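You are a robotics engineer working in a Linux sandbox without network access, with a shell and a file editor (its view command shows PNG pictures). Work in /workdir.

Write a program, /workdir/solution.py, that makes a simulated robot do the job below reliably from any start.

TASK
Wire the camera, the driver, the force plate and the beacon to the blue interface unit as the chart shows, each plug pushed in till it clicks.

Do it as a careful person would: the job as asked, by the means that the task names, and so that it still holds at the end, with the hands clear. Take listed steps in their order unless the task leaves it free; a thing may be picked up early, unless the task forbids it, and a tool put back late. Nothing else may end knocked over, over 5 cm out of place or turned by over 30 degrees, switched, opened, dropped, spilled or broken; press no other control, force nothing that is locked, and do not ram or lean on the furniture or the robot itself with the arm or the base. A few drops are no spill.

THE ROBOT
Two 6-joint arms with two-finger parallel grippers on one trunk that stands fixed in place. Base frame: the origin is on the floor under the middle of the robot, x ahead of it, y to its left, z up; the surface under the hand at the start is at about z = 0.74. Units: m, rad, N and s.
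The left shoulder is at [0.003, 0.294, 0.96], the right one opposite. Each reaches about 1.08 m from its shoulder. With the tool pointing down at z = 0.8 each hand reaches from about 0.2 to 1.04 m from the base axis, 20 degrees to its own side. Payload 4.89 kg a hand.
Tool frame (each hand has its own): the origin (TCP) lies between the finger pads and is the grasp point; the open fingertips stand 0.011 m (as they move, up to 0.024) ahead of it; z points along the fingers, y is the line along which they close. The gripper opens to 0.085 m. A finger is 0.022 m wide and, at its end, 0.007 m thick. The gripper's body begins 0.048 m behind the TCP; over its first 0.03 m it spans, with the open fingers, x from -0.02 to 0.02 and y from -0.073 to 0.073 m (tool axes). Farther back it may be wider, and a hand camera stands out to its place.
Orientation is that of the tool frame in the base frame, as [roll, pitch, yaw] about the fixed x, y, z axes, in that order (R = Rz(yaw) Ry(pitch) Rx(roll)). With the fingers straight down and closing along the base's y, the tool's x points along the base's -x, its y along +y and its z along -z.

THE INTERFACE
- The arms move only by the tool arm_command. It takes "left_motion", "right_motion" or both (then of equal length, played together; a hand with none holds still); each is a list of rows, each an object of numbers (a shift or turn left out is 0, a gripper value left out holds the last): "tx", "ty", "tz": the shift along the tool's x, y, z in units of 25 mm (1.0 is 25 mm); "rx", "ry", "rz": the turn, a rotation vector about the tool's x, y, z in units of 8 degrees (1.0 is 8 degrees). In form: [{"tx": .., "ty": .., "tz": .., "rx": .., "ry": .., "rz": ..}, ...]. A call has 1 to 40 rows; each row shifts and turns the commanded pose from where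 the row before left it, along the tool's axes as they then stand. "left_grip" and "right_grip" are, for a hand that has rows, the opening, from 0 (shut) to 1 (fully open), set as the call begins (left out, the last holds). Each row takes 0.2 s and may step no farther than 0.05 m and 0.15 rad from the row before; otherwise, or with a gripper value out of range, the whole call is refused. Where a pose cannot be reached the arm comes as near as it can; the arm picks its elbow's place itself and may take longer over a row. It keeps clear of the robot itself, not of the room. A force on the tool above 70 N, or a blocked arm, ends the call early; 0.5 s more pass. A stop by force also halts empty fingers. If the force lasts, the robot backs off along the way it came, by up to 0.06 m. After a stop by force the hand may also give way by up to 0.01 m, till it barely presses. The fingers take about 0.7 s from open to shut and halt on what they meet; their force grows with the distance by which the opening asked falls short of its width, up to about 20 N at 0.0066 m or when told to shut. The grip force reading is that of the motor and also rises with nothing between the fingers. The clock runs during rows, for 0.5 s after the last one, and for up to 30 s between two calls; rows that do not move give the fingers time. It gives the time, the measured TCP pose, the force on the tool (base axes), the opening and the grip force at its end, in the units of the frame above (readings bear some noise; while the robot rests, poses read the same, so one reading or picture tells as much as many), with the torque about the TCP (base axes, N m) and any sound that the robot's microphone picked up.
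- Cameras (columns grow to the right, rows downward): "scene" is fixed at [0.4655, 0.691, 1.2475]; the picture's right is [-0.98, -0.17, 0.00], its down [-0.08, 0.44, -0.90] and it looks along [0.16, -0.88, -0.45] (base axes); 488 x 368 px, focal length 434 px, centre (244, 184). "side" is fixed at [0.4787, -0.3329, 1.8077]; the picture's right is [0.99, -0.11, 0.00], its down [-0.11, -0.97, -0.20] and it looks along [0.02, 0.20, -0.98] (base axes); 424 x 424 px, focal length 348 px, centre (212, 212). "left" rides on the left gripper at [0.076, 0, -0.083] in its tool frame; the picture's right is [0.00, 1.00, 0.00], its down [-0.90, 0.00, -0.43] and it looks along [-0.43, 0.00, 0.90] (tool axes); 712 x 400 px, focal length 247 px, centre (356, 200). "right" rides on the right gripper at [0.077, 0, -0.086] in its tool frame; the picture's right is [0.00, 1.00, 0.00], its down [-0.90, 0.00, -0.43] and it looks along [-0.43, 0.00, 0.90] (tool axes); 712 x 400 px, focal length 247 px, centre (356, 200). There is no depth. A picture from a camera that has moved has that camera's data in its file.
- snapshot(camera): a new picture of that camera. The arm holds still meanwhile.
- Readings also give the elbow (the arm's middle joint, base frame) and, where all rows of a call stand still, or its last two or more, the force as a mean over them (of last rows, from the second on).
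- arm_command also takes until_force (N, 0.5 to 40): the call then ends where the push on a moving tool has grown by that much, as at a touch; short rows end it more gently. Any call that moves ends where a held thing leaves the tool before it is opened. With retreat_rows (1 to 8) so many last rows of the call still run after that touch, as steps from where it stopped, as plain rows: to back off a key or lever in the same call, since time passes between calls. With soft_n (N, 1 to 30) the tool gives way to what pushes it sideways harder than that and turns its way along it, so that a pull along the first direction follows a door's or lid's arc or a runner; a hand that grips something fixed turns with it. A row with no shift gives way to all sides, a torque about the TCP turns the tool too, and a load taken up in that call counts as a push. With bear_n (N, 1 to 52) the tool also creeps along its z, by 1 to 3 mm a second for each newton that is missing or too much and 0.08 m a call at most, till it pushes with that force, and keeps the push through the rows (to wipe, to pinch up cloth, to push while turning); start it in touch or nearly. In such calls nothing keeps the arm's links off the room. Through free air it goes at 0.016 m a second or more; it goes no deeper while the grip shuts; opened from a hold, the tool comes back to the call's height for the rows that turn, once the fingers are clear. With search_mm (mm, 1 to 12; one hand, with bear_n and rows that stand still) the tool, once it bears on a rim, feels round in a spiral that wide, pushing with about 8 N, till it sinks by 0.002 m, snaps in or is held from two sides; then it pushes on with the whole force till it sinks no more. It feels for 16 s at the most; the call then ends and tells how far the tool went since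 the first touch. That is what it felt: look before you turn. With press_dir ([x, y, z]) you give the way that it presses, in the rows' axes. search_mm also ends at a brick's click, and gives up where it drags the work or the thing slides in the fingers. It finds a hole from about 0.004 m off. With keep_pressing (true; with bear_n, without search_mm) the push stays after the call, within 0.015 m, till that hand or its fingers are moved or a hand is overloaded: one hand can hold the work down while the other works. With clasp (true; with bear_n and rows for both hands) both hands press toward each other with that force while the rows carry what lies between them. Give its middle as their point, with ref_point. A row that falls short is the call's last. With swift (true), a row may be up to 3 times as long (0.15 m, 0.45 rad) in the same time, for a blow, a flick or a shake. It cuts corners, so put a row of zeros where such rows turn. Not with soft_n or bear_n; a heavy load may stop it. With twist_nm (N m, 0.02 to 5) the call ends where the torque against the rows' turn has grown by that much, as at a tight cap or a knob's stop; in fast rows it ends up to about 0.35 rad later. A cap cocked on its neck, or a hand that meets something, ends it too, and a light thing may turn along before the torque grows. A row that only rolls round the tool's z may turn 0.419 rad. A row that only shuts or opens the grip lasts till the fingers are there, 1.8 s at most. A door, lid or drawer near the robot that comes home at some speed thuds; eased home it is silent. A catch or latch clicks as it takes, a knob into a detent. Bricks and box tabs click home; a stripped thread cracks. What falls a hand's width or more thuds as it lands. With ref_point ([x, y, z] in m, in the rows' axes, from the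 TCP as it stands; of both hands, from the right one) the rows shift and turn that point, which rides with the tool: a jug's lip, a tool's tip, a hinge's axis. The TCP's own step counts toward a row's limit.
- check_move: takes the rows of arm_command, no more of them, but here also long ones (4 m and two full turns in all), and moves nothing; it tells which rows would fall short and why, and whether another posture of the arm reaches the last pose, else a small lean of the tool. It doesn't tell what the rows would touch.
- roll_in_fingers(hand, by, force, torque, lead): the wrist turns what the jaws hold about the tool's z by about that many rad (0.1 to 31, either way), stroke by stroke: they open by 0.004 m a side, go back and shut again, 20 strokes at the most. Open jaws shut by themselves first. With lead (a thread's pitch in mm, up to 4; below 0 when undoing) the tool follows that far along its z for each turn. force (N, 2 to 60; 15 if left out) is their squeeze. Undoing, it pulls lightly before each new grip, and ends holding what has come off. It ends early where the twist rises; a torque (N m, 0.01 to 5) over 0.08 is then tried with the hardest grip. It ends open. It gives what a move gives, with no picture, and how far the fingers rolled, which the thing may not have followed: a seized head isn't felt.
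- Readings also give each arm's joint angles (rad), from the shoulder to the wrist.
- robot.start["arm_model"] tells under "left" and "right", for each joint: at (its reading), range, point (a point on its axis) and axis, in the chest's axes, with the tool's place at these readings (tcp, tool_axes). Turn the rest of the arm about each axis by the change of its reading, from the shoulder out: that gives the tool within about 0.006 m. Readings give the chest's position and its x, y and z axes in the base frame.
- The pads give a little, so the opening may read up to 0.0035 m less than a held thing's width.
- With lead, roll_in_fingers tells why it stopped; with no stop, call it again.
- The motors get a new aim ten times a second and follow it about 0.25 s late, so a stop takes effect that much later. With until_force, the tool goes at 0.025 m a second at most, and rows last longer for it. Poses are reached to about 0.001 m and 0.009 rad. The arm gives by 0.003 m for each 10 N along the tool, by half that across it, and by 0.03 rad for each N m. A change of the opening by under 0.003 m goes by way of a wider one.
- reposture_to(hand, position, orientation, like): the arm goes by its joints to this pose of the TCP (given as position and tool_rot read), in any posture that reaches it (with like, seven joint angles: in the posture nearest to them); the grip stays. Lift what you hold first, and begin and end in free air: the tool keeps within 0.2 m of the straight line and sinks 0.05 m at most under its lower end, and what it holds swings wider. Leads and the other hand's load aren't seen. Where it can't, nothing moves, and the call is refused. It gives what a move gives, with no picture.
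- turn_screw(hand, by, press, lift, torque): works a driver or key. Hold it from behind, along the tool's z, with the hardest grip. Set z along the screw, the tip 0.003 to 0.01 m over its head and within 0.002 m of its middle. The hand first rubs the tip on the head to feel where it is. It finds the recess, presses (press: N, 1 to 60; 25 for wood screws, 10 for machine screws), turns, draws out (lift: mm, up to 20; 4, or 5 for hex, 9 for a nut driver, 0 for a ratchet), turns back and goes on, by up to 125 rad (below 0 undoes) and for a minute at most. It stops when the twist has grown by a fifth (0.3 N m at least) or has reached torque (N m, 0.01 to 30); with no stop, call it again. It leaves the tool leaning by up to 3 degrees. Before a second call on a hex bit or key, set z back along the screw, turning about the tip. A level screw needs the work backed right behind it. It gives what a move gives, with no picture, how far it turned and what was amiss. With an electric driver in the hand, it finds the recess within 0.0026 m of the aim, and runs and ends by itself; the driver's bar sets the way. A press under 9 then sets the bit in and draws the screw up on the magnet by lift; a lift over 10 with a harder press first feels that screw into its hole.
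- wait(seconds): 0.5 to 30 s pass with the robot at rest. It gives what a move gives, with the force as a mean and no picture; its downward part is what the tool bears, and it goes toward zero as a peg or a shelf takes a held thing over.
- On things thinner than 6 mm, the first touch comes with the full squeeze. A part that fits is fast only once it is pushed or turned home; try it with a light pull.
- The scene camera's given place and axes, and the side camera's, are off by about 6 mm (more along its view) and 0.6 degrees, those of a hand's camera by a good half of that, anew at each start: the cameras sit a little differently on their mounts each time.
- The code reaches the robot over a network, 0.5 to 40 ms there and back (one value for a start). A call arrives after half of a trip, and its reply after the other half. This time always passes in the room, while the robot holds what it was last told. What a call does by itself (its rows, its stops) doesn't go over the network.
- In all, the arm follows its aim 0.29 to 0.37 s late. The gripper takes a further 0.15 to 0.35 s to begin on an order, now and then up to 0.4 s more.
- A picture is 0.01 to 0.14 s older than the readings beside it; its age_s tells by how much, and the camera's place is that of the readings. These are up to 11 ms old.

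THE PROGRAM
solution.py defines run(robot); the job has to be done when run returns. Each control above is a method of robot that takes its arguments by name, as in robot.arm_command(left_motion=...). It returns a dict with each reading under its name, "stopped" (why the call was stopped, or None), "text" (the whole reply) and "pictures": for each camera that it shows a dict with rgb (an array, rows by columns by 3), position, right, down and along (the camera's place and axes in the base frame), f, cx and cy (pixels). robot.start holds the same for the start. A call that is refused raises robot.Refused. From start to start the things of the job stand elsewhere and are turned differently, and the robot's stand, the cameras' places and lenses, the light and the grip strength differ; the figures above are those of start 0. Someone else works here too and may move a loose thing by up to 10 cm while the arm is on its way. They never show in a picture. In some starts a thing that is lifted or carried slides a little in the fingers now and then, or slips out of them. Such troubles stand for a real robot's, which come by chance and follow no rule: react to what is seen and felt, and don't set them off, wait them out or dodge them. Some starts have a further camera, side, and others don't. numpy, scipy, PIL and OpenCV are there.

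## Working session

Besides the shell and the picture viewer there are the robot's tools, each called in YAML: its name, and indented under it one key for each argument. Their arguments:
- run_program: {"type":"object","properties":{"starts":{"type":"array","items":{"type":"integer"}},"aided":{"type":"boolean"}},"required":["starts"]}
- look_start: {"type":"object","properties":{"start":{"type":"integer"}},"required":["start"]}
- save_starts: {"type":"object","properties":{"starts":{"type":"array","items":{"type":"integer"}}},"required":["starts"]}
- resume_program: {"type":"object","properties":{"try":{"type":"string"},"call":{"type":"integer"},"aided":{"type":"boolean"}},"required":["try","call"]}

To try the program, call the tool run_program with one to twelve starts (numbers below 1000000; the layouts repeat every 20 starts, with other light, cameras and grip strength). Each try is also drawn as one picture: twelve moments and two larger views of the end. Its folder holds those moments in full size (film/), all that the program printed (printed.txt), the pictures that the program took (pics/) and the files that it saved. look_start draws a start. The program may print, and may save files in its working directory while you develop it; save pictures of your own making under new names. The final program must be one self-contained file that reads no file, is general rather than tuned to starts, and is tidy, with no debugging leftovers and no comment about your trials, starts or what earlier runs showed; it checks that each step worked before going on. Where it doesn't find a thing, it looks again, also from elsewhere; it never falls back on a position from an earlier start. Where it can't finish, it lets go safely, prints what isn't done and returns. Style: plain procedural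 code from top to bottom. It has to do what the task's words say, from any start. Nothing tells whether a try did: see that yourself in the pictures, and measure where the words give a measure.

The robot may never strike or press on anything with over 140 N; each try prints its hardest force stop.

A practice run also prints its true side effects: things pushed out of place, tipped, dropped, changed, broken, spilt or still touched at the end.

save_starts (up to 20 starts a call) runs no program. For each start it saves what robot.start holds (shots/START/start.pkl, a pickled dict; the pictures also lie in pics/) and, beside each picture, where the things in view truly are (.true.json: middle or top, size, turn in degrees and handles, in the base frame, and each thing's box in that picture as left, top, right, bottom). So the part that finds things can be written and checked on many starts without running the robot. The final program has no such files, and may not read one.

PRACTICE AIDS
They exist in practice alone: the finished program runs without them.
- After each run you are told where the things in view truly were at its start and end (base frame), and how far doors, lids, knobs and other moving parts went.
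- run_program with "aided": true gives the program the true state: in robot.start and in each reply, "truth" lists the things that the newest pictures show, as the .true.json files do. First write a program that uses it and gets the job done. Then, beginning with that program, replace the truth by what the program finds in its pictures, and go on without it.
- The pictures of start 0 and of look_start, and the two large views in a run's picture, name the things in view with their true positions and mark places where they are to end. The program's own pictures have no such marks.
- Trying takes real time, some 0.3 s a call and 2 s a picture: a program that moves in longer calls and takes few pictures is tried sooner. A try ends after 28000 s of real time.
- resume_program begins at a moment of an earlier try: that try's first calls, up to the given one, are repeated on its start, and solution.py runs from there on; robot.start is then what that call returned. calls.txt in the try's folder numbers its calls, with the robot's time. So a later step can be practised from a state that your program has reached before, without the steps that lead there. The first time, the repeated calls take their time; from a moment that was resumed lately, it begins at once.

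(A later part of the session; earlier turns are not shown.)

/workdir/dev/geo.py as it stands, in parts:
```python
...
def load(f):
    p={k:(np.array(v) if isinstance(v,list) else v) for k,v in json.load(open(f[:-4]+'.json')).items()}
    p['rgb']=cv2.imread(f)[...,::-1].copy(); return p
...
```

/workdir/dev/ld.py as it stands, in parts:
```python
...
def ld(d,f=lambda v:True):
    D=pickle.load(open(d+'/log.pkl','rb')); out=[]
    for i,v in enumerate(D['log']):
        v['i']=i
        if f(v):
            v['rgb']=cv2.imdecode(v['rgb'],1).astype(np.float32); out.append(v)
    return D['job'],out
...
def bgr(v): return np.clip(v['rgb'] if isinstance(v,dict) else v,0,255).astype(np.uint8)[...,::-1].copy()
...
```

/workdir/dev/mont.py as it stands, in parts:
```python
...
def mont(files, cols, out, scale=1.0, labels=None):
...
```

```bash
cd /workdir && cat src/p2_rig.py
```

```text
# ---------------------------------------------------------------- the sockets

def unit_foot(view):
    """The middle and the heading of the blue unit's lower front edge, or None."""
    red, green, blue = cv2.split(cv2.GaussianBlur(view["rgb"], (0, 0), 0.8))
    mask = ((blue > 1.22 * red + 3) & (blue > 0.95 * green)).astype(np.uint8)
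    count, labels, stats, _ = cv2.connectedComponentsWithStats(cv2.morphologyEx(mask, cv2.MORPH_OPEN, np.ones((3, 3))))
    for label in 1 + np.argsort(-stats[1:, cv2.CC_STAT_AREA])[:6]:
        pixels = np.argwhere(labels == label)[:, ::-1]
        if len(pixels) < 1000 or not in_picture(view, pixels, 2).all():
            continue
        points = on_level(view, pixels, ROUGH_TABLE_Z)
        yaws = np.radians(np.arange(-25, 25.1, 0.25))
        depths = (points @ turned(yaw)[:, 0] for yaw in yaws)
        yaw = yaws[np.argmax([np.exp((np.percentile(d, 0.5) - d).clip(None, 0) / 0.003).sum() for d in depths])]
        local = points @ turned(yaw)
        front = np.percentile(local[:, 0], 0.5)
        edge = local[local[:, 0] < front + 0.008, 1]
        if abs(np.ptp(edge) - UNIT_WIDTH) < 0.035:
            return turned(yaw) @ [front, (edge.min() + edge.max()) / 2, ROUGH_TABLE_Z], yaw
    return None


def find_unit(job):
    for hand, x, y, tilt in (("left", 0.52, -0.08, 25), ("left", 0.48, 0.12, 20), ("right", 0.52, -0.2, 25),
                             ("right", 0.48, -0.4, 20), ("right", 0.42, -0.1, 10), ("left", 0.56, -0.05, 35)):
        make_room(job, hand)
        travel(job, hand, [x, y, ROUGH_TABLE_Z + 0.25], tool_axes(0, np.radians(tilt)), FULL_OPENING)
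        foot = unit_foot(look(job, hand))
        if foot:
            job["origin"], job["yaw"] = foot
            return True
    return False


def face_grid(job, middle, half_width, half_height, step):
    """Points of the rig's front around a middle, laid out as one sees them from the robot."""
    columns, rows = (np.arange(-round(half / step), round(half / step) + 1) * step for half in (half_width, half_height))
    return middle - columns[None, :, None] * turned(job["yaw"])[:, 1] - rows[:, None, None] * UP


def socket_scores(job, view, grid, colour, step):
    """For each point of a face grid, the share of its surroundings that a socket and its rim explain."""
    lead = LEADS[colour]
    across, down = np.meshgrid(*(np.arange(-round(half / step), round(half / step) + 1) * step for half in (0.010, 0.008)))
    if lead["round"]:
        outside = np.hypot(across, down) - lead["tip"][0] / 2
    else:
        outside = np.maximum(abs(across) - lead["tip"][0] / 2, abs(down) - lead["tip"][1] / 2)
    shapes = [cv2.GaussianBlur(np.clip(0.5 - (outside - grown) / step, 0, 1), (0, 0), 0.0006 / step).ravel()
              for grown in (0.0006, 0.0012)]
    basis = np.linalg.qr(np.stack([np.ones(outside.size)] + shapes, axis=1))[0]
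    face = sample(view["rgb"], project(view, grid), cv2.INTER_CUBIC)
    face -= face.mean(axis=(0, 1))
    parts = [(cv2.filter2D(face, -1, column.reshape(outside.shape)) ** 2).sum(axis=2) for column in basis.T]
    total = cv2.boxFilter(face * face, -1, outside.shape[::-1], normalize=False).sum(axis=2)
    return (parts[1] + parts[2]) / (total - parts[0] + 12 * outside.size)


def spot_socket(job, view, guess, colour, reach):
    """The pixel of a socket's middle within reach of a guessed place, or None."""
    if not in_picture(view, project(view, guess), 25):
        return None
    step = 0.0003
    grid = face_grid(job, guess, reach + 0.011, reach + 0.009, step)
    scores = socket_scores(job, view, grid, colour, step)
    near = np.linalg.norm(grid - guess, axis=2) < reach
    row, column = np.unravel_index(np.argmax(scores * near), scores.shape)
    peak = scores[row - 1:row + 2, column - 1:column + 2]
    if peak[1, 1] < 0.55 or peak[1, 1] < peak.max():
        return None
    down, across = ((a - c) / (2 * (a - 2 * b + c) - 1e-9) for a, b, c in (peak[:, 1], peak[1]))
    return project(view, grid[row, column] + down * (grid[1, 0] - grid[0, 0]) + across * (grid[0, 1] - grid[0, 0]))


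def spot_ports(job, view):
    """The pixels of the unit's ports by number, searched for as one evenly spaced row."""
    step = 0.0006
    grid = face_grid(job, rig_point(job, 0, 0, SOCKET_HEIGHT), 0.19, 0.04, step)
    scores = {colour: cv2.dilate(socket_scores(job, view, grid, colour, step), np.ones((5, 5))) for colour in LEADS}
    columns = grid.shape[1] // 2 + np.arange(-60, 61)
    best, guesses = 0, {}
    for pitch in PORT_PITCH / step * np.arange(0.85, 1.15, 0.005):
        shifts = {port: round((port - 3.5) * pitch) for port in PORT_FITS}
        total = sum(scores[colour][:, columns + shifts[port]] for port, colour in PORT_FITS.items())
        row, column = np.unravel_index(total.argmax(), total.shape)
        if total[row, column] > best:
            best = total[row, column]
            guesses = {port: grid[row, columns[column] + shift] for port, shift in shifts.items()}
    found = {port: spot_socket(job, view, guess, PORT_FITS[port], 0.004) for port, guess in guesses.items()}
    found = {port: pixel for port, pixel in found.items() if pixel is not None}
    return found if len(found) >= 4 else {}


def socket_place(job, name):
    return rig_point(job, *job["sockets"][name])


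def adjust(job):
    """Fit the rig, the devices' sockets and both camera mounts to all sightings; gives the error in pixels."""
    devices = [lead["device"] for lead in LEADS.values()]
    in_row = np.array([[0, lead["along"], SOCKET_HEIGHT] for lead in LEADS.values()]).ravel()

    def misses(values):
        job["origin"], job["yaw"] = values[:3], values[3]
        job["mount"] = {"left": values[4:10], "right": values[10:16]}
        job["sockets"].update(zip(devices, values[16:].reshape(-1, 3)))
        parts = [values[4:16] * 0.25 / 0.006, (values[16:] - in_row) * 0.25 / np.tile([0.0005, 0.005, 0.0005], 4),
                 [(values[2] - ROUGH_TABLE_Z) * 0.25 / 0.005]]
        for view, found in job["sightings"]:
            places = job["origin"] + np.array([job["sockets"][name] for name in found]) @ turned(job["yaw"]).T
            pixels = project(corrected(view, job["mount"][view["hand"]]), places)
            parts.append((pixels - list(found.values())).ravel())
        return np.concatenate(parts)

    start = np.r_[job["origin"], job["yaw"], job["mount"]["left"], job["mount"]["right"],
                  np.ravel([job["sockets"][name] for name in devices])]
    rough = least_squares(misses, start, loss="soft_l1", x_scale=0.001, max_nfev=15)
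    fine = least_squares(misses, rough.x, loss="cauchy", f_scale=0.7, x_scale=0.001, max_nfev=15)
    return np.percentile(np.abs(misses(fine.x)[25:]), 80)


def measure_ports(job, hand):
    """Look at the ports from many sides, which also tells how the camera sits on the hand."""
    side = SIDE[hand]
    good = 0
    for along, distance, yaw, tilt, roll in (
            (0.02, 0.24, 0, 35, 0), (0.03, 0.19, 0, 10, 0), (0.03, 0.20, -35, 30, 0), (0.02, 0.19, 0, 50, 0),
            (0.02, 0.20, 0, 30, 30), (0.03, 0.20, 25, 30, 0), (0.02, 0.20, 0, 30, -30),
            (0.05, 0.22, -20, 40, 15), (0.05, 0.22, 15, 40, -15), (0.0, 0.21, 0, 22, 0)):
        target = rig_point(job, 0, side * along, SOCKET_HEIGHT + 0.01)
        view = look_at(job, hand, target, distance, side * yaw, tilt, side * roll, direct=good > 0)
        found = spot_ports(job, view)
        if found:
            job["sightings"].append((view, found))
            good += 1
            if good in (1, 3):
                adjust(job)
        if good == 7:
            break
    return good >= 5 and adjust(job) < 1.0


def measure_device(job, hand, colour):
    name = LEADS[colour]["device"]
    good = 0
    for index, (yaw, tilt) in enumerate(((15, 42), (-15, 42), (0, 48), (25, 35), (-25, 35))):
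        view = look_at(job, hand, socket_place(job, name) + 0.01 * UP, 0.21, yaw, tilt, direct=index > 0)
        pixel = spot_socket(job, view, socket_place(job, name), colour, 0.01 if index < 2 else 0.03)
        if pixel is not None:
            job["sightings"].append((view, {name: pixel}))
            good += 1
        if good == 2:
            return adjust(job) < 1.0
    return False


def near_hand(colour):
    return "left" if LEADS[colour]["along"] > 0 else "right"


def measure_rig(job):
    """Find all the sockets. Gives what could not be found, or None."""
    if not find_unit(job):
        return "the interface unit"
    for hand in ("left", "right"):
        make_room(job, hand)
        if not measure_ports(job, hand):
            return "the ports"
        for colour, lead in LEADS.items():
            if near_hand(colour) == hand and not measure_device(job, hand, colour):
                return "the socket of the " + lead["device"]
    return None
```

```bash
cd /workdir && cat src/p4_plugs.py src/p8_begin.py dev/hooks.py dev/collect.py dev/ld.py dev/mont.py
```

```text
# ---------------------------------------------------------------- seeing the plugs
# A plug's pose is the middle of its body and its axes: x toward the tip, z up.

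def in_rig(job, points):
    return (np.asarray(points) - job["origin"]) @ turned(job["yaw"])


def add_tints(job, view):
    """Add how much each pixel looks like each lead (0 to 1), judged against the table's colour."""
    at, axes = view["tool"]
    view["finger_row"] = project(view, at + axes @ [FINGER_WIDTH / 2, 0, FINGER_REACH])[1]
    logs = np.log(cv2.GaussianBlur(view["rgb"], (0, 0), 0.7) + 6)
    pixels = np.stack(np.meshgrid(np.arange(0, logs.shape[1], 6), np.arange(0, int(view["finger_row"]), 6)), axis=-1)
    local = in_rig(job, on_level(view, pixels, job["origin"][2]))
    on_table = (abs(local[..., 0] + 0.15) < 0.14) & (abs(local[..., 1]) < 0.4)
    if on_table.sum() < 100:
        on_table[:] = True
    red, light, blue = cv2.split(logs - np.median(sample(logs, pixels)[on_table], axis=0))
    warm, cool = red - light, blue - light
    tints = {"black": (1.5 * cool - light - 0.55) / 0.6,
             "green": (-warm - 0.14) / 0.4,
             "white": np.minimum(cool / 0.17, (light + 0.5) / 0.45),
             "orange": (warm - 0.04) / 0.34}
    view["tints"] = {colour: np.clip(tint, 0, 1) for colour, tint in tints.items()}
    return view


def look_at_leads(job, hand):
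    return add_tints(job, look(job, hand))


def plug_parts(colour):
    """Points whose hulls are a plug's body, its cable sleeve and its metal tip."""
    lead = LEADS[colour]
    angles = np.radians(np.arange(5, 360, 10))
    circle = np.stack([np.cos(angles), np.sin(angles)], axis=1)

    def section(x, width, height, is_round):
        radius = width / 2 if is_round else 0.002
        rim = np.sign(circle) * [width / 2 - radius, height / 2 - radius] + radius * circle
        return np.c_[np.full(len(rim), x), rim]

    (width, height), end = lead["body"], BODY_LENGTH / 2
    bevel = 0.0007 if lead["round"] else 0.0013
    body = [section(side * (end - bevel + cut), width - 2 * cut, height - 2 * cut, lead["round"])
            for side in (-1, 1) for cut in (0, bevel)]
    sleeve = [section(-end - back, size, size, True) for back, size in ((0, 0.0084), (SLEEVE_LENGTH, 0.0059))]
    tip = [section(end + out, *lead["tip"][:2], lead["round"]) for out in (0, lead["tip"][2])]
    return [np.concatenate(part) for part in (body, sleeve, tip)]


def outline(view, colour, pose):
    """Points of the plug (in its own axes) on the outline of body and sleeve, and the outward normals there."""
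    hulls = []
    for part in plug_parts(colour):
        pixels = project(view, pose[0] + part @ pose[1].T)
        order = cv2.convexHull(pixels.astype(np.float32), returnPoints=False).ravel()
        order = np.r_[order, order[0]]
        sides = np.diff(pixels[order], axis=0)
        lengths = np.linalg.norm(sides, axis=1) + 1e-9
        hulls.append((part[order], pixels[order], sides[:, ::-1] * [1, -1] / lengths[:, None], np.r_[0, np.cumsum(lengths)]))
    all_points, all_normals = [], []
    for index, others in ((0, (1, 2) if colour == "white" else (1,)), (1, (0,))):
        corners, _, normals, run = hulls[index]
        stops = np.linspace(0, run[-1], 40 if index else 90, endpoint=False)
        points = np.stack([np.interp(stops, run, column) for column in corners.T], axis=1)
        pixels = project(view, pose[0] + points @ pose[1].T)
        keep = points[:, 0] > -BODY_LENGTH / 2 - SLEEVE_LENGTH + 0.001
        for other in others:
            keep &= ((pixels[:, None] - hulls[other][1][:-1]) * hulls[other][2]).sum(axis=2).max(axis=1) > 1.0
        all_points.append(points[keep])
        all_normals.append(normals[np.searchsorted(run, stops, side="right") - 1][keep])
    return np.concatenate(all_points), np.concatenate(all_normals)


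def find_edges(view, colour, pixels, normals, reach):
    """How far along each normal the lead's colour ends, and how clearly (0 to 1)."""
    offsets = np.arange(-reach - 2, reach + 2.01, 0.25)
    lines = pixels[:, None] + offsets[None, :, None] * normals[:, None]
    tint = sample(view["tints"][colour], lines)
    shade = np.dstack([sample(view["rgb"], lines), 60 * tint])
    drop = np.clip(tint[:, :-16] - tint[:, 16:], 0, 1)
    strength = np.linalg.norm(shade[:, 5:-11] - shade[:, 11:-5], axis=2) * np.minimum(drop, 0.5)
    offsets = offsets[8:-8]
    best = np.argmax(strength * np.exp(-0.5 * (offsets / reach) ** 2), axis=1)
    weights = strength ** 3 * (abs(offsets - offsets[best, None]) <= 1.5) + 1e-12
    return (weights * offsets).sum(axis=1) / weights.sum(axis=1), drop[np.arange(len(best)), best]


def shifted(pose, change):
    """A pose after a shift and a turn, both in its own axes."""
    return pose[0] + pose[1] @ change[:3], pose[1] @ Rotation.from_rotvec(change[3:]).as_matrix()


def fit_plug(view, colour, guess, spread, usable, reaches=(6, 4, 2, 2)):
    """Fit a plug's outline to the picture.

    spread tells how far off the guess may be in its own six ways; usable picks the outline
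    points that can be seen. Gives the pose and the share of those points that lie on an edge.
    """
    change, spread = np.zeros(6), np.array(spread) + 1e-7
    agreement = 0.0
    for reach in reaches:
        points, normals = outline(view, colour, shifted(guess, change))
        poses = [shifted(guess, change + nudge) for nudge in np.r_[np.zeros((1, 6)), 1e-4 * np.eye(6)]]
        pixels, *nudged = [project(view, centre + points @ axes.T) for centre, axes in poses]
        seen = usable(points, pixels, normals) & in_picture(view, pixels, 3)
        if seen.sum() < 6:
            return guess, 0.0
        slopes = np.stack([((other - pixels) * normals).sum(axis=1) / 1e-4 for other in nudged], axis=1)[seen]
        offsets, clarity = find_edges(view, colour, pixels[seen], normals[seen], reach)
        step = np.zeros(6)
        for softness in (reach, reach / 2, reach / 4):
            weights = np.minimum(2 * clarity, 1) / (1 + ((offsets - slopes @ step) / softness) ** 2) ** 2
            step = np.linalg.solve(slopes.T * weights @ slopes + np.diag(spread ** -2),
                                   slopes.T * weights @ offsets - change / spread ** 2)
        change = change + step
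        agreement = np.mean((abs(offsets - slopes @ step) < 1.2) & (clarity > 0.25))
    return shifted(guess, change), agreement


def fit_lying(view, colour, guess):
    """Fit a plug that lies on the table. Gives a dict of pose, score and the first stretch of cable."""
    def usable(points, pixels, normals):
        return pixels[:, 1] < view["finger_row"] - 2

    pose, agreement = fit_plug(view, colour, guess, [0.01, 0.01, 0, 0, 0, 0.5], usable)
    run = np.arange(0, 0.07, 0.002)
    headings = np.array([kink + bend * run for kink in np.arange(-0.3, 0.31, 0.06) for bend in np.arange(-30, 31, 2)])
    steps = -0.002 * np.stack([np.cos(headings), np.sin(headings), np.zeros_like(headings) + 0.15 * (run < 0.03)], axis=-1)
    paths = pose[0] + (np.cumsum(steps, axis=1) - [BODY_LENGTH / 2 + SLEEVE_LENGTH, 0, 0]) @ pose[1].T
    pixels = project(view, paths)
    seen = in_picture(view, pixels)
    aside = 3 * np.cross(steps, UP) @ pose[1].T
    middle, left, right = (sample(view["tints"][colour], project(view, paths + way * aside)) for way in (0, 1, -1))
    cable = (np.clip(1.5 * middle - 0.75 * (left + right), 0, 1) * seen).sum(axis=1) / np.maximum(seen.sum(axis=1), 18)
    inner = project(view, pose[0] + plug_parts(colour)[0] * [[[0.75, 0.5, 0.5]], [[0.3, 0.5, 0.5]]] @ pose[1].T)
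    filled = np.mean(sample(view["tints"][colour], inner) * in_picture(view, inner) * (inner[..., 1] < view["finger_row"]))
    return dict(colour=colour, pose=pose, score=agreement * filled * (0.3 + 0.7 * cable.max()), cable=paths[cable.argmax()])


def heading(pose):
    return np.arctan2(pose[1][1, 0], pose[1][0, 0])


def lying_plugs(job, view, colour):
    """The plugs of one colour that the picture shows on the table, the surest first."""
    step, height = 0.001, LEADS[colour]["body"][1] / 2
    ahead, along = np.meshgrid(np.arange(-0.42, 0, step), np.arange(-0.66, 0.66, step))
    grid = job["origin"] + np.stack([ahead, along, np.full_like(ahead, height)], axis=-1) @ turned(job["yaw"]).T
    pixels = project(view, grid)
    steep = np.linalg.norm(grid - view["place"], axis=2) < 1.9 * (view["place"][2] - job["origin"][2])
    seen = in_picture(view, pixels) & (pixels[..., 1] < view["finger_row"]) & steep
    masks = {name: ((sample(tint, pixels) > 0.5) & seen).astype(np.uint8) for name, tint in view["tints"].items()}
    covered = cv2.dilate(sum(mask for name, mask in masks.items() if name != colour), disc(3)) > 0
    mask = masks[colour] | (cv2.morphologyEx(masks[colour], cv2.MORPH_CLOSE, disc(11)) & covered)
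    depth = cv2.distanceTransform(cv2.copyMakeBorder(mask, 1, 1, 1, 1, cv2.BORDER_CONSTANT), cv2.DIST_L2, 5)[1:-1, 1:-1]
    count, labels, stats, _ = cv2.connectedComponentsWithStats((depth > 5.9).astype(np.uint8))
    plugs = []
    for label in range(1, count):
        if not 25 < stats[label, cv2.CC_STAT_AREA] < 2000:
            continue
        core = grid[labels == label]
        spread, ways = np.linalg.eigh(np.cov(core.T))
        offsets = (-1, 0, 1) if spread[-1] > 0.009 ** 2 else (0,)
        fits = [fit_lying(view, colour, (core.mean(axis=0) + offset * np.sqrt(spread[-1]) * ways[:, -1], turned(yaw)))
                for offset in offsets for yaw in np.arctan2(ways[1, -1], ways[0, -1]) + np.radians(np.arange(0, 360, 45))]
        plugs += [fit for fit in fits if fit["score"] > 0.3]
    kept = []
    for plug in sorted(plugs, key=lambda plug: -plug["score"]):
        if all(np.linalg.norm(plug["pose"][0] - other["pose"][0]) > 0.02 for other in kept):
            kept.append(plug)
    return kept


def disc(size):
    return cv2.getStructuringElement(cv2.MORPH_ELLIPSE, (size, size))


# ---------------------------------------------------------------- the job

def new_job(robot):
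    job = dict(robot=robot, reading=robot.start, origin=np.array([0.0, 0.0, ROUGH_TABLE_Z]), yaw=0.0,
               aim={}, camera={}, mount={}, sightings=[], clicked=set())
    job["sockets"] = {port: (0, (3.5 - port) * PORT_PITCH, SOCKET_HEIGHT) for port in PORT_FITS}
    job["sockets"].update({lead["device"]: (0, lead["along"], SOCKET_HEIGHT) for lead in LEADS.values()})
    for hand in SIDE:
        at, axes = job["aim"][hand] = tool_pose(job, hand)
        picture = robot.start["pictures"][hand]
        job["camera"][hand] = (axes.T @ (picture["position"] - at), axes.T @ picture["along"])
        job["mount"][hand] = np.zeros(6)
    return job



# ======== development hooks
import pickle, time, inspect
np.set_printoptions(suppress=True,linewidth=200)
LOG=[]
def P(*a):
    print(*a,file=open('out.txt','a'))
_look=look
def look(job,hand):
    r=job['robot'].snapshot(camera=hand); picture=r['pictures'][hand]
    v=corrected(dict(picture, hand=hand, rgb=np.asarray(picture["rgb"], np.float32)), job["mount"][hand])
    tag='<'.join(f.function for f in inspect.stack(0)[1:4])
    LOG.append(dict(v,rgb=cv2.imencode('.png',np.asarray(picture['rgb'],np.uint8))[1],truth=r.get('truth'),tag=tag,note=job.get('note'),tool=tool_pose(job,hand),width=job['reading'][hand+'_gripper_width'],clock=job['reading']['clock'],origin=job['origin'].copy(),yaw=job['yaw']))
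    P('  look',len(LOG)-1,hand[0],tag)
    return v
_move=move
def move(job,hand,position,axes,*a,**k):
    ok=_move(job,hand,position,axes,*a,**k); r=job['reading']; p1,R1=tool_pose(job,hand); p=np.array(position,float)
    ex={k:v for k,v in r.items() if k not in job['robot'].start and 'allow' not in k and 'mean' not in k and 'so far' not in k}
    P('   ',inspect.stack(0)[1].function,hand[0],(p*1000).round(1),'e',((p1-p)*1000).round(1),np.degrees(Rotation.from_matrix(R1@axes.T).as_rotvec()).round(1),'' if ok else 'NOT_ARRIVED',r['stopped'] or '','F',tool_force(job,hand).round(1),'w',r[hand+'_gripper_width'],r[hand+'_gripper_force'],'t',r['clock'],ex or '')
    return ok
def dump(job):
    pickle.dump(dict(log=LOG,job={k:v for k,v in job.items() if k not in('robot','reading','sightings')}),open('log.pkl','wb'))
def run(robot):
    job=new_job(robot)
    try:
        t=time.process_time()
        print(measure_rig(job),(job['origin']*1000).round(2),np.degrees(job['yaw']).round(2),adjust(job).round(2),[len(f) for v,f in job['sightings']],round(time.process_time()-t,1))
        print([(np.array(job['sockets'][l['device']])*1000).round(1).tolist() for l in LEADS.values()],(job['mount']['left']*1000).round(1),(job['mount']['right']*1000).round(1))
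        for hand in ('right','left'):
            make_room(job,hand)
            job['note']='chart'
            look_at(job,hand,rig_point(job,0.22,0,0.2),0.33,0,45)
            job['note']='survey'
            for al in (0.1,0.28):
                look_at(job,hand,rig_point(job,-0.03,al*SIDE[hand],0),0.33,0,0)
            job['note']='hover'
            T=LOG[-1]['truth']
            for t in T:
                if 'plug' in t['name'] and near_hand(t['name'].split()[0])==hand:
                    c=np.array(t['centre'])
                    travel(job,hand,c+[-0.007,0,0.09],tool_axes(np.radians(t['yaw']+90),GRASP_TILT),0.036); look(job,hand)
    finally:
        dump(job)
import pickle,cv2,numpy as np,glob,sys,types
sys.path.insert(0,'/workdir/dev')
from mont import mont
np.set_printoptions(suppress=True,linewidth=200)
def ld(d,f=lambda v:True):
    D=pickle.load(open(d+'/log.pkl','rb')); out=[]
    for i,v in enumerate(D['log']):
        v['i']=i
        if f(v):
            v['rgb']=cv2.imdecode(v['rgb'],1).astype(np.float32); out.append(v)
    return D['job'],out
def lib():
    S=types.ModuleType('S')
    for f in sorted(glob.glob('/workdir/src/p*.py')): exec(compile(open(f).read(),f,'exec'),S.__dict__)
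    return S
def bgr(v): return np.clip(v['rgb'] if isinstance(v,dict) else v,0,255).astype(np.uint8)[...,::-1].copy()
OFF={'black':0.0005,'green':-0.0015,'white':-0.010,'orange':0}
def truth(v):
    out=[]
    for t in v['truth'] or []:
        if 'plug' in t['name']:
            c=t['name'].split()[0]; y=np.radians(t['yaw']+90); p=np.radians(90-t['tilt'])
            out.append((c,np.array(t['centre'])+OFF[c]*np.array([np.cos(y)*np.cos(p),np.sin(y)*np.cos(p),np.sin(p)]),y,p,t))
    return out
def draw(S,v,c,pose,half=45,k=4,extra=None,usable=None,centre=None):
    c0=S.project(v,pose[0] if centre is None else centre).round()
    M=np.array([[k,0,(half-c0[0])*k],[0,k,(half-c0[1])*k]],float)
    im=cv2.warpAffine(bgr(v),M,(2*half*k,2*half*k),flags=cv2.INTER_CUBIC)
    pts,n=S.outline(v,c,pose); px=S.project(v,pose[0]+pts@pose[1].T)
    if usable: m=usable(pts,px,n); px=px[m]; n=n[m]
    o,cl=S.find_edges(v,c,px,n,2)
    f=lambda q:tuple(int(round(x)) for x in (q+half-c0)*k)
    for q,nn,oo,cc in zip(px,n,o,cl):
        cv2.circle(im,f(q),1,(255,255,0),-1); cv2.circle(im,f(q+nn*oo),1,(0,0,255) if cc>0.25 else (255,0,255),-1)
    if extra is not None:
        for q in S.project(v,extra): cv2.circle(im,f(q),1,(255,0,0),-1)
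    return im
import sys, numpy as np, cv2
def mont(files, cols, out, scale=1.0, labels=None):
    ims=[]
    for i,f in enumerate(files):
        im=cv2.imread(f) if isinstance(f,str) else f.copy()
        if im is None: continue
        if scale!=1: im=cv2.resize(im,None,fx=scale,fy=scale,interpolation=cv2.INTER_CUBIC if scale>1 else cv2.INTER_AREA)
        lab=labels[i] if labels else (f if isinstance(f,str) else str(i))
        cv2.putText(im,lab[-40:],(3,14),cv2.FONT_HERSHEY_SIMPLEX,0.45,(0,0,255),1)
        ims.append(im)
    h=max(i.shape[0] for i in ims); w=max(i.shape[1] for i in ims)
    rows=(len(ims)+cols-1)//cols
    M=np.zeros((rows*h,cols*w,3),np.uint8)
    for k,im in enumerate(ims):
        M[(k//cols)*h:(k//cols)*h+im.shape[0],(k%cols)*w:(k%cols)*w+im.shape[1]]=im
    cv2.imwrite(out,M)
if __name__=='__main__':
    mont(sys.argv[4:],int(sys.argv[2]),sys.argv[1],float(sys.argv[3]))
```

```bash
cd /workdir && python3 - <<'E'
import sys; sys.path.insert(0,'dev')
from ld import *
ims=[]
for d in sorted(glob.glob('runs/00[56]*'))[:4]:
    job,vs=ld(d,lambda v:v['note']=='chart')
    ims.append(bgr(vs[0])[::-1,::-1].copy())
mont(ims,2,'v/a.png')
E
ls runs/006_start24 runs/006_start24/film; cat shots/0/pics/000_scene.true.json | head -c 3500
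```

```text
runs/006_start24:
calls.txt
film
film.png
log.pkl
out.txt
pics
printed.txt
solution.py

runs/006_start24/film:
00_0s.png
01_13s.png
02_33s.png
03_46s.png
04_64s.png
05_80s.png
06_99s.png
07_114s.png
08_129s.png
09_146s.png
10_177s.png
11_188s.png
{"time_s": 0.0, "things": [{"name": "black lead", "centre": [0.562, 0.2, 0.743], "corners": [[0.497, 0.177, 0.742], [0.629, 0.108, 0.747], [0.674, 0.223, 0.747], [0.53, 0.262, 0.742]], "top_z": 0.748, "box": [159, 284, 280, 368]}, {"name": "black lead plug", "centre": [0.696, 0.215, 0.747], "size": [0.02, 0.015, 0.051], "yaw": -111.0, "tilt": 90, "foot_top_z": [0.74, 0.755], "box": [133, 313, 161, 334]}, {"name": "black lead plug", "centre": [0.651, 0.099, 0.747], "size": [0.02, 0.015, 0.051], "yaw": -111.0, "tilt": 90, "foot_top_z": [0.74, 0.755], "box": [182, 271, 208, 289]}, {"name": "green lead", "centre": [0.54, -0.031, 0.743], "corners": [[0.477, -0.061, 0.742], [0.617, -0.116, 0.748], [0.649, 0.004, 0.748], [0.501, 0.026, 0.742]], "top_z": 0.748, "box": [210, 219, 303, 269]}, {"name": "green lead plug", "centre": [0.673, -0.003, 0.748], "size": [0.019, 0.016, 0.055], "yaw": -105.0, "tilt": 90, "foot_top_z": [0.74, 0.756], "box": [185, 239, 211, 253]}, {"name": "green lead plug", "centre": [0.641, -0.123, 0.748], "size": [0.019, 0.016, 0.055], "yaw": -105.0, "tilt": 90, "foot_top_z": [0.74, 0.756], "box": [215, 211, 238, 223]}, {"name": "white lead", "centre": [0.561, -0.296, 0.744], "corners": [[0.505, -0.257, 0.745], [0.513, -0.348, 0.743], [0.662, -0.347, 0.748], [0.651, -0.222, 0.748]], "top_z": 0.748, "box": [232, 173, 300, 200]}, {"name": "white lead plug", "centre": [0.696, -0.343, 0.748], "size": [0.016, 0.016, 0.072], "yaw": -84.0, "tilt": 90, "foot_top_z": [0.739, 0.757], "box": [211, 171, 237, 177]},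 {"name": "white lead plug", "centre": [0.685, -0.219, 0.748], "size": [0.016, 0.016, 0.072], "yaw": -84.0, "tilt": 90, "foot_top_z": [0.74, 0.756], "box": [203, 192, 232, 199]}, {"name": "orange lead", "centre": [0.558, -0.316, 0.743], "corners": [[0.495, -0.338, 0.742], [0.633, -0.406, 0.747], [0.665, -0.289, 0.747], [0.52, -0.255, 0.742]], "top_z": 0.748, "box": [232, 166, 301, 198]}, {"name": "orange lead plug", "centre": [0.655, -0.415, 0.747], "size": [0.015, 0.015, 0.052], "yaw": -110.0, "tilt": 90, "foot_top_z": [0.74, 0.755], "box": [235, 161, 252, 168]}, {"name": "orange lead plug", "centre": [0.688, -0.295, 0.747], "size": [0.015, 0.015, 0.052], "yaw": -106.0, "tilt": 90, "foot_top_z": [0.74, 0.755], "box": [214, 178, 232, 186]}]}
```

View /workdir/v/a.png

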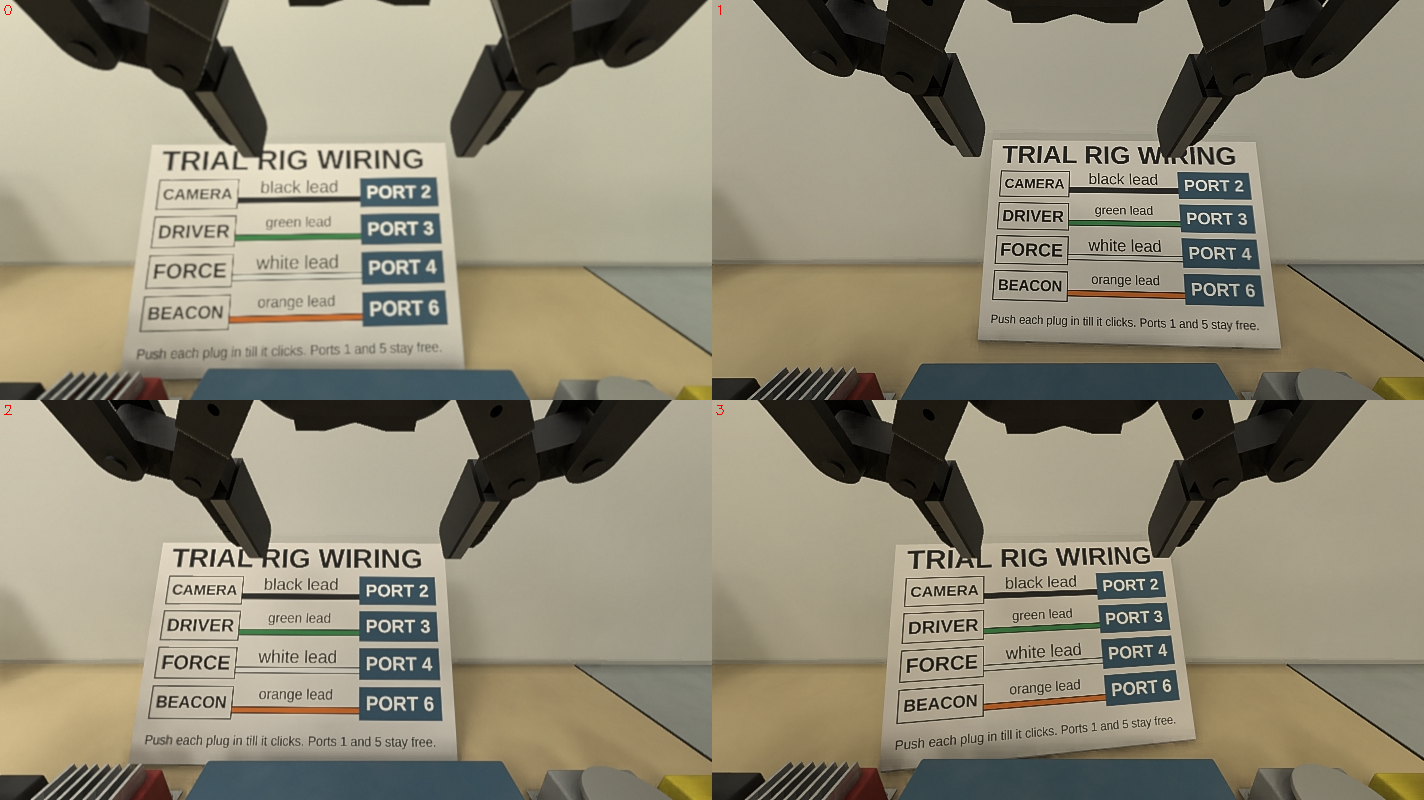

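View /workdir/start0/pics/000_side.png

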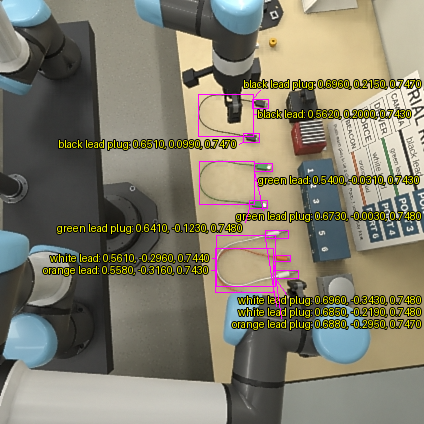

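```bash
cd /workdir && python3 - <<'E'
import sys,json; sys.path.insert(0,'dev')
from ld import *
ims=[]
col={'black':(0,0,0),'green':(0,160,0),'white':(255,255,255),'orange':(0,120,255)}
for s in range(20):
    T={}
    for f in glob.glob(f'shots/{s}/pics/*.true.json'):
        for t in json.load(open(f))['things']: T[(t['name'],tuple(t.get('centre',t.get('top',[0]))))]=t
    im=np.full((400,200,3),170,np.uint8)
    u=[t for t in T.values() if 'interface' in t['name']][0]
    c=np.array(u.get('centre',u.get('top')))
    if s==0: print(u, sorted({k[0] for k in T}))
    im=np.full((190,400,3),170,np.uint8)
    f=lambda p:(int(200-(p[1]-c[1])*400),int(10-(p[0]-c[0])*400))
    cv2.line(im,f(c+[-0.04,0.4,0]),f(c+[-0.04,-0.4,0]),(255,0,0),1)
    for a,cc in ((.345,'black'),(.0705,'black'),(.235,'green'),(.0235,'green'),(-.235,'white'),(-.0235,'white'),(-.345,'orange'),(-.1175,'orange')): cv2.circle(im,f(c+[-0.035,a,0]),4,col[cc],-1)
    for t in T.values():
        n=t['name'].split()
        if n[-1]=='lead':
            pts=np.array([f(p) for p in t['corners']]); cv2.polylines(im,[pts],True,col[n[0]],1)
        if n[-1]=='plug':
            y=np.radians(t['yaw']+90); d=np.array([np.cos(y),np.sin(y),0]); p=np.array(t['centre'])
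            cv2.line(im,f(p-d*0.02),f(p+d*0.02),col[n[0]],6)
    ims.append(im)
mont(ims,4,'v/a.png')
E
```

```text
Traceback (most recent call last):
  File "<stdin>", line 10, in <module>
IndexError: list index out of range
```

View /workdir/v/a.png

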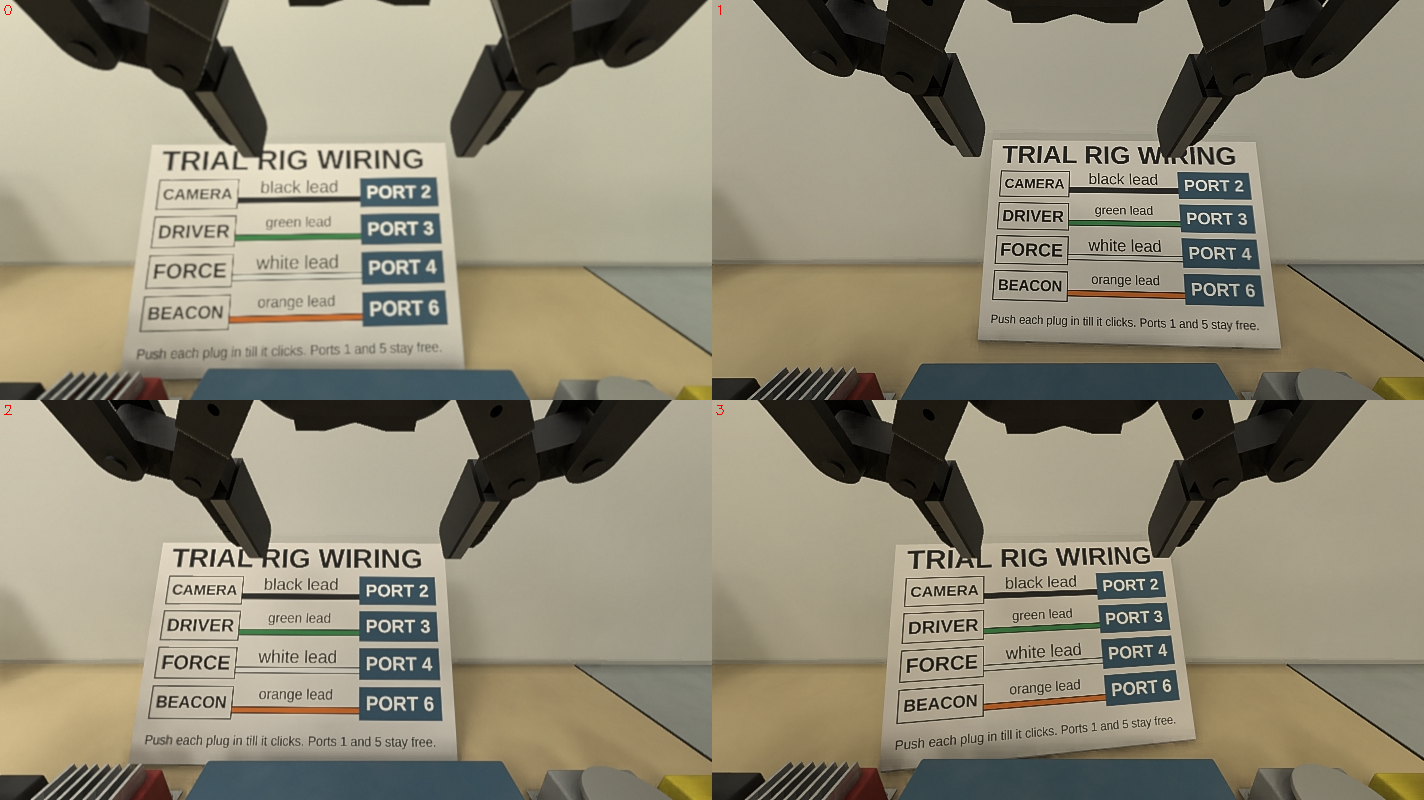

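```bash
cd /workdir && python3 - <<'E'
import sys,json,glob
T={}
for f in glob.glob(f'shots/0/pics/*.true.json'):
    for t in json.load(open(f))['things']: T[t['name']]=t
for k,t in T.items():
    if 'lead' not in k: print({a:b for a,b in t.items() if a!='box'})
E
```

```text
(no output)
```

```bash
cd /workdir && python3 - <<'E'
import sys,json; sys.path.insert(0,'dev')
from ld import *
ims=[]
for s in range(20):
    f=f'shots/{s}/pics/000_scene.png'
    im=cv2.imread(f)[120:368,40:400]
    ims.append(im)
mont(ims,4,'v/a.png',1.1)
E
```

```text
(no output)
```

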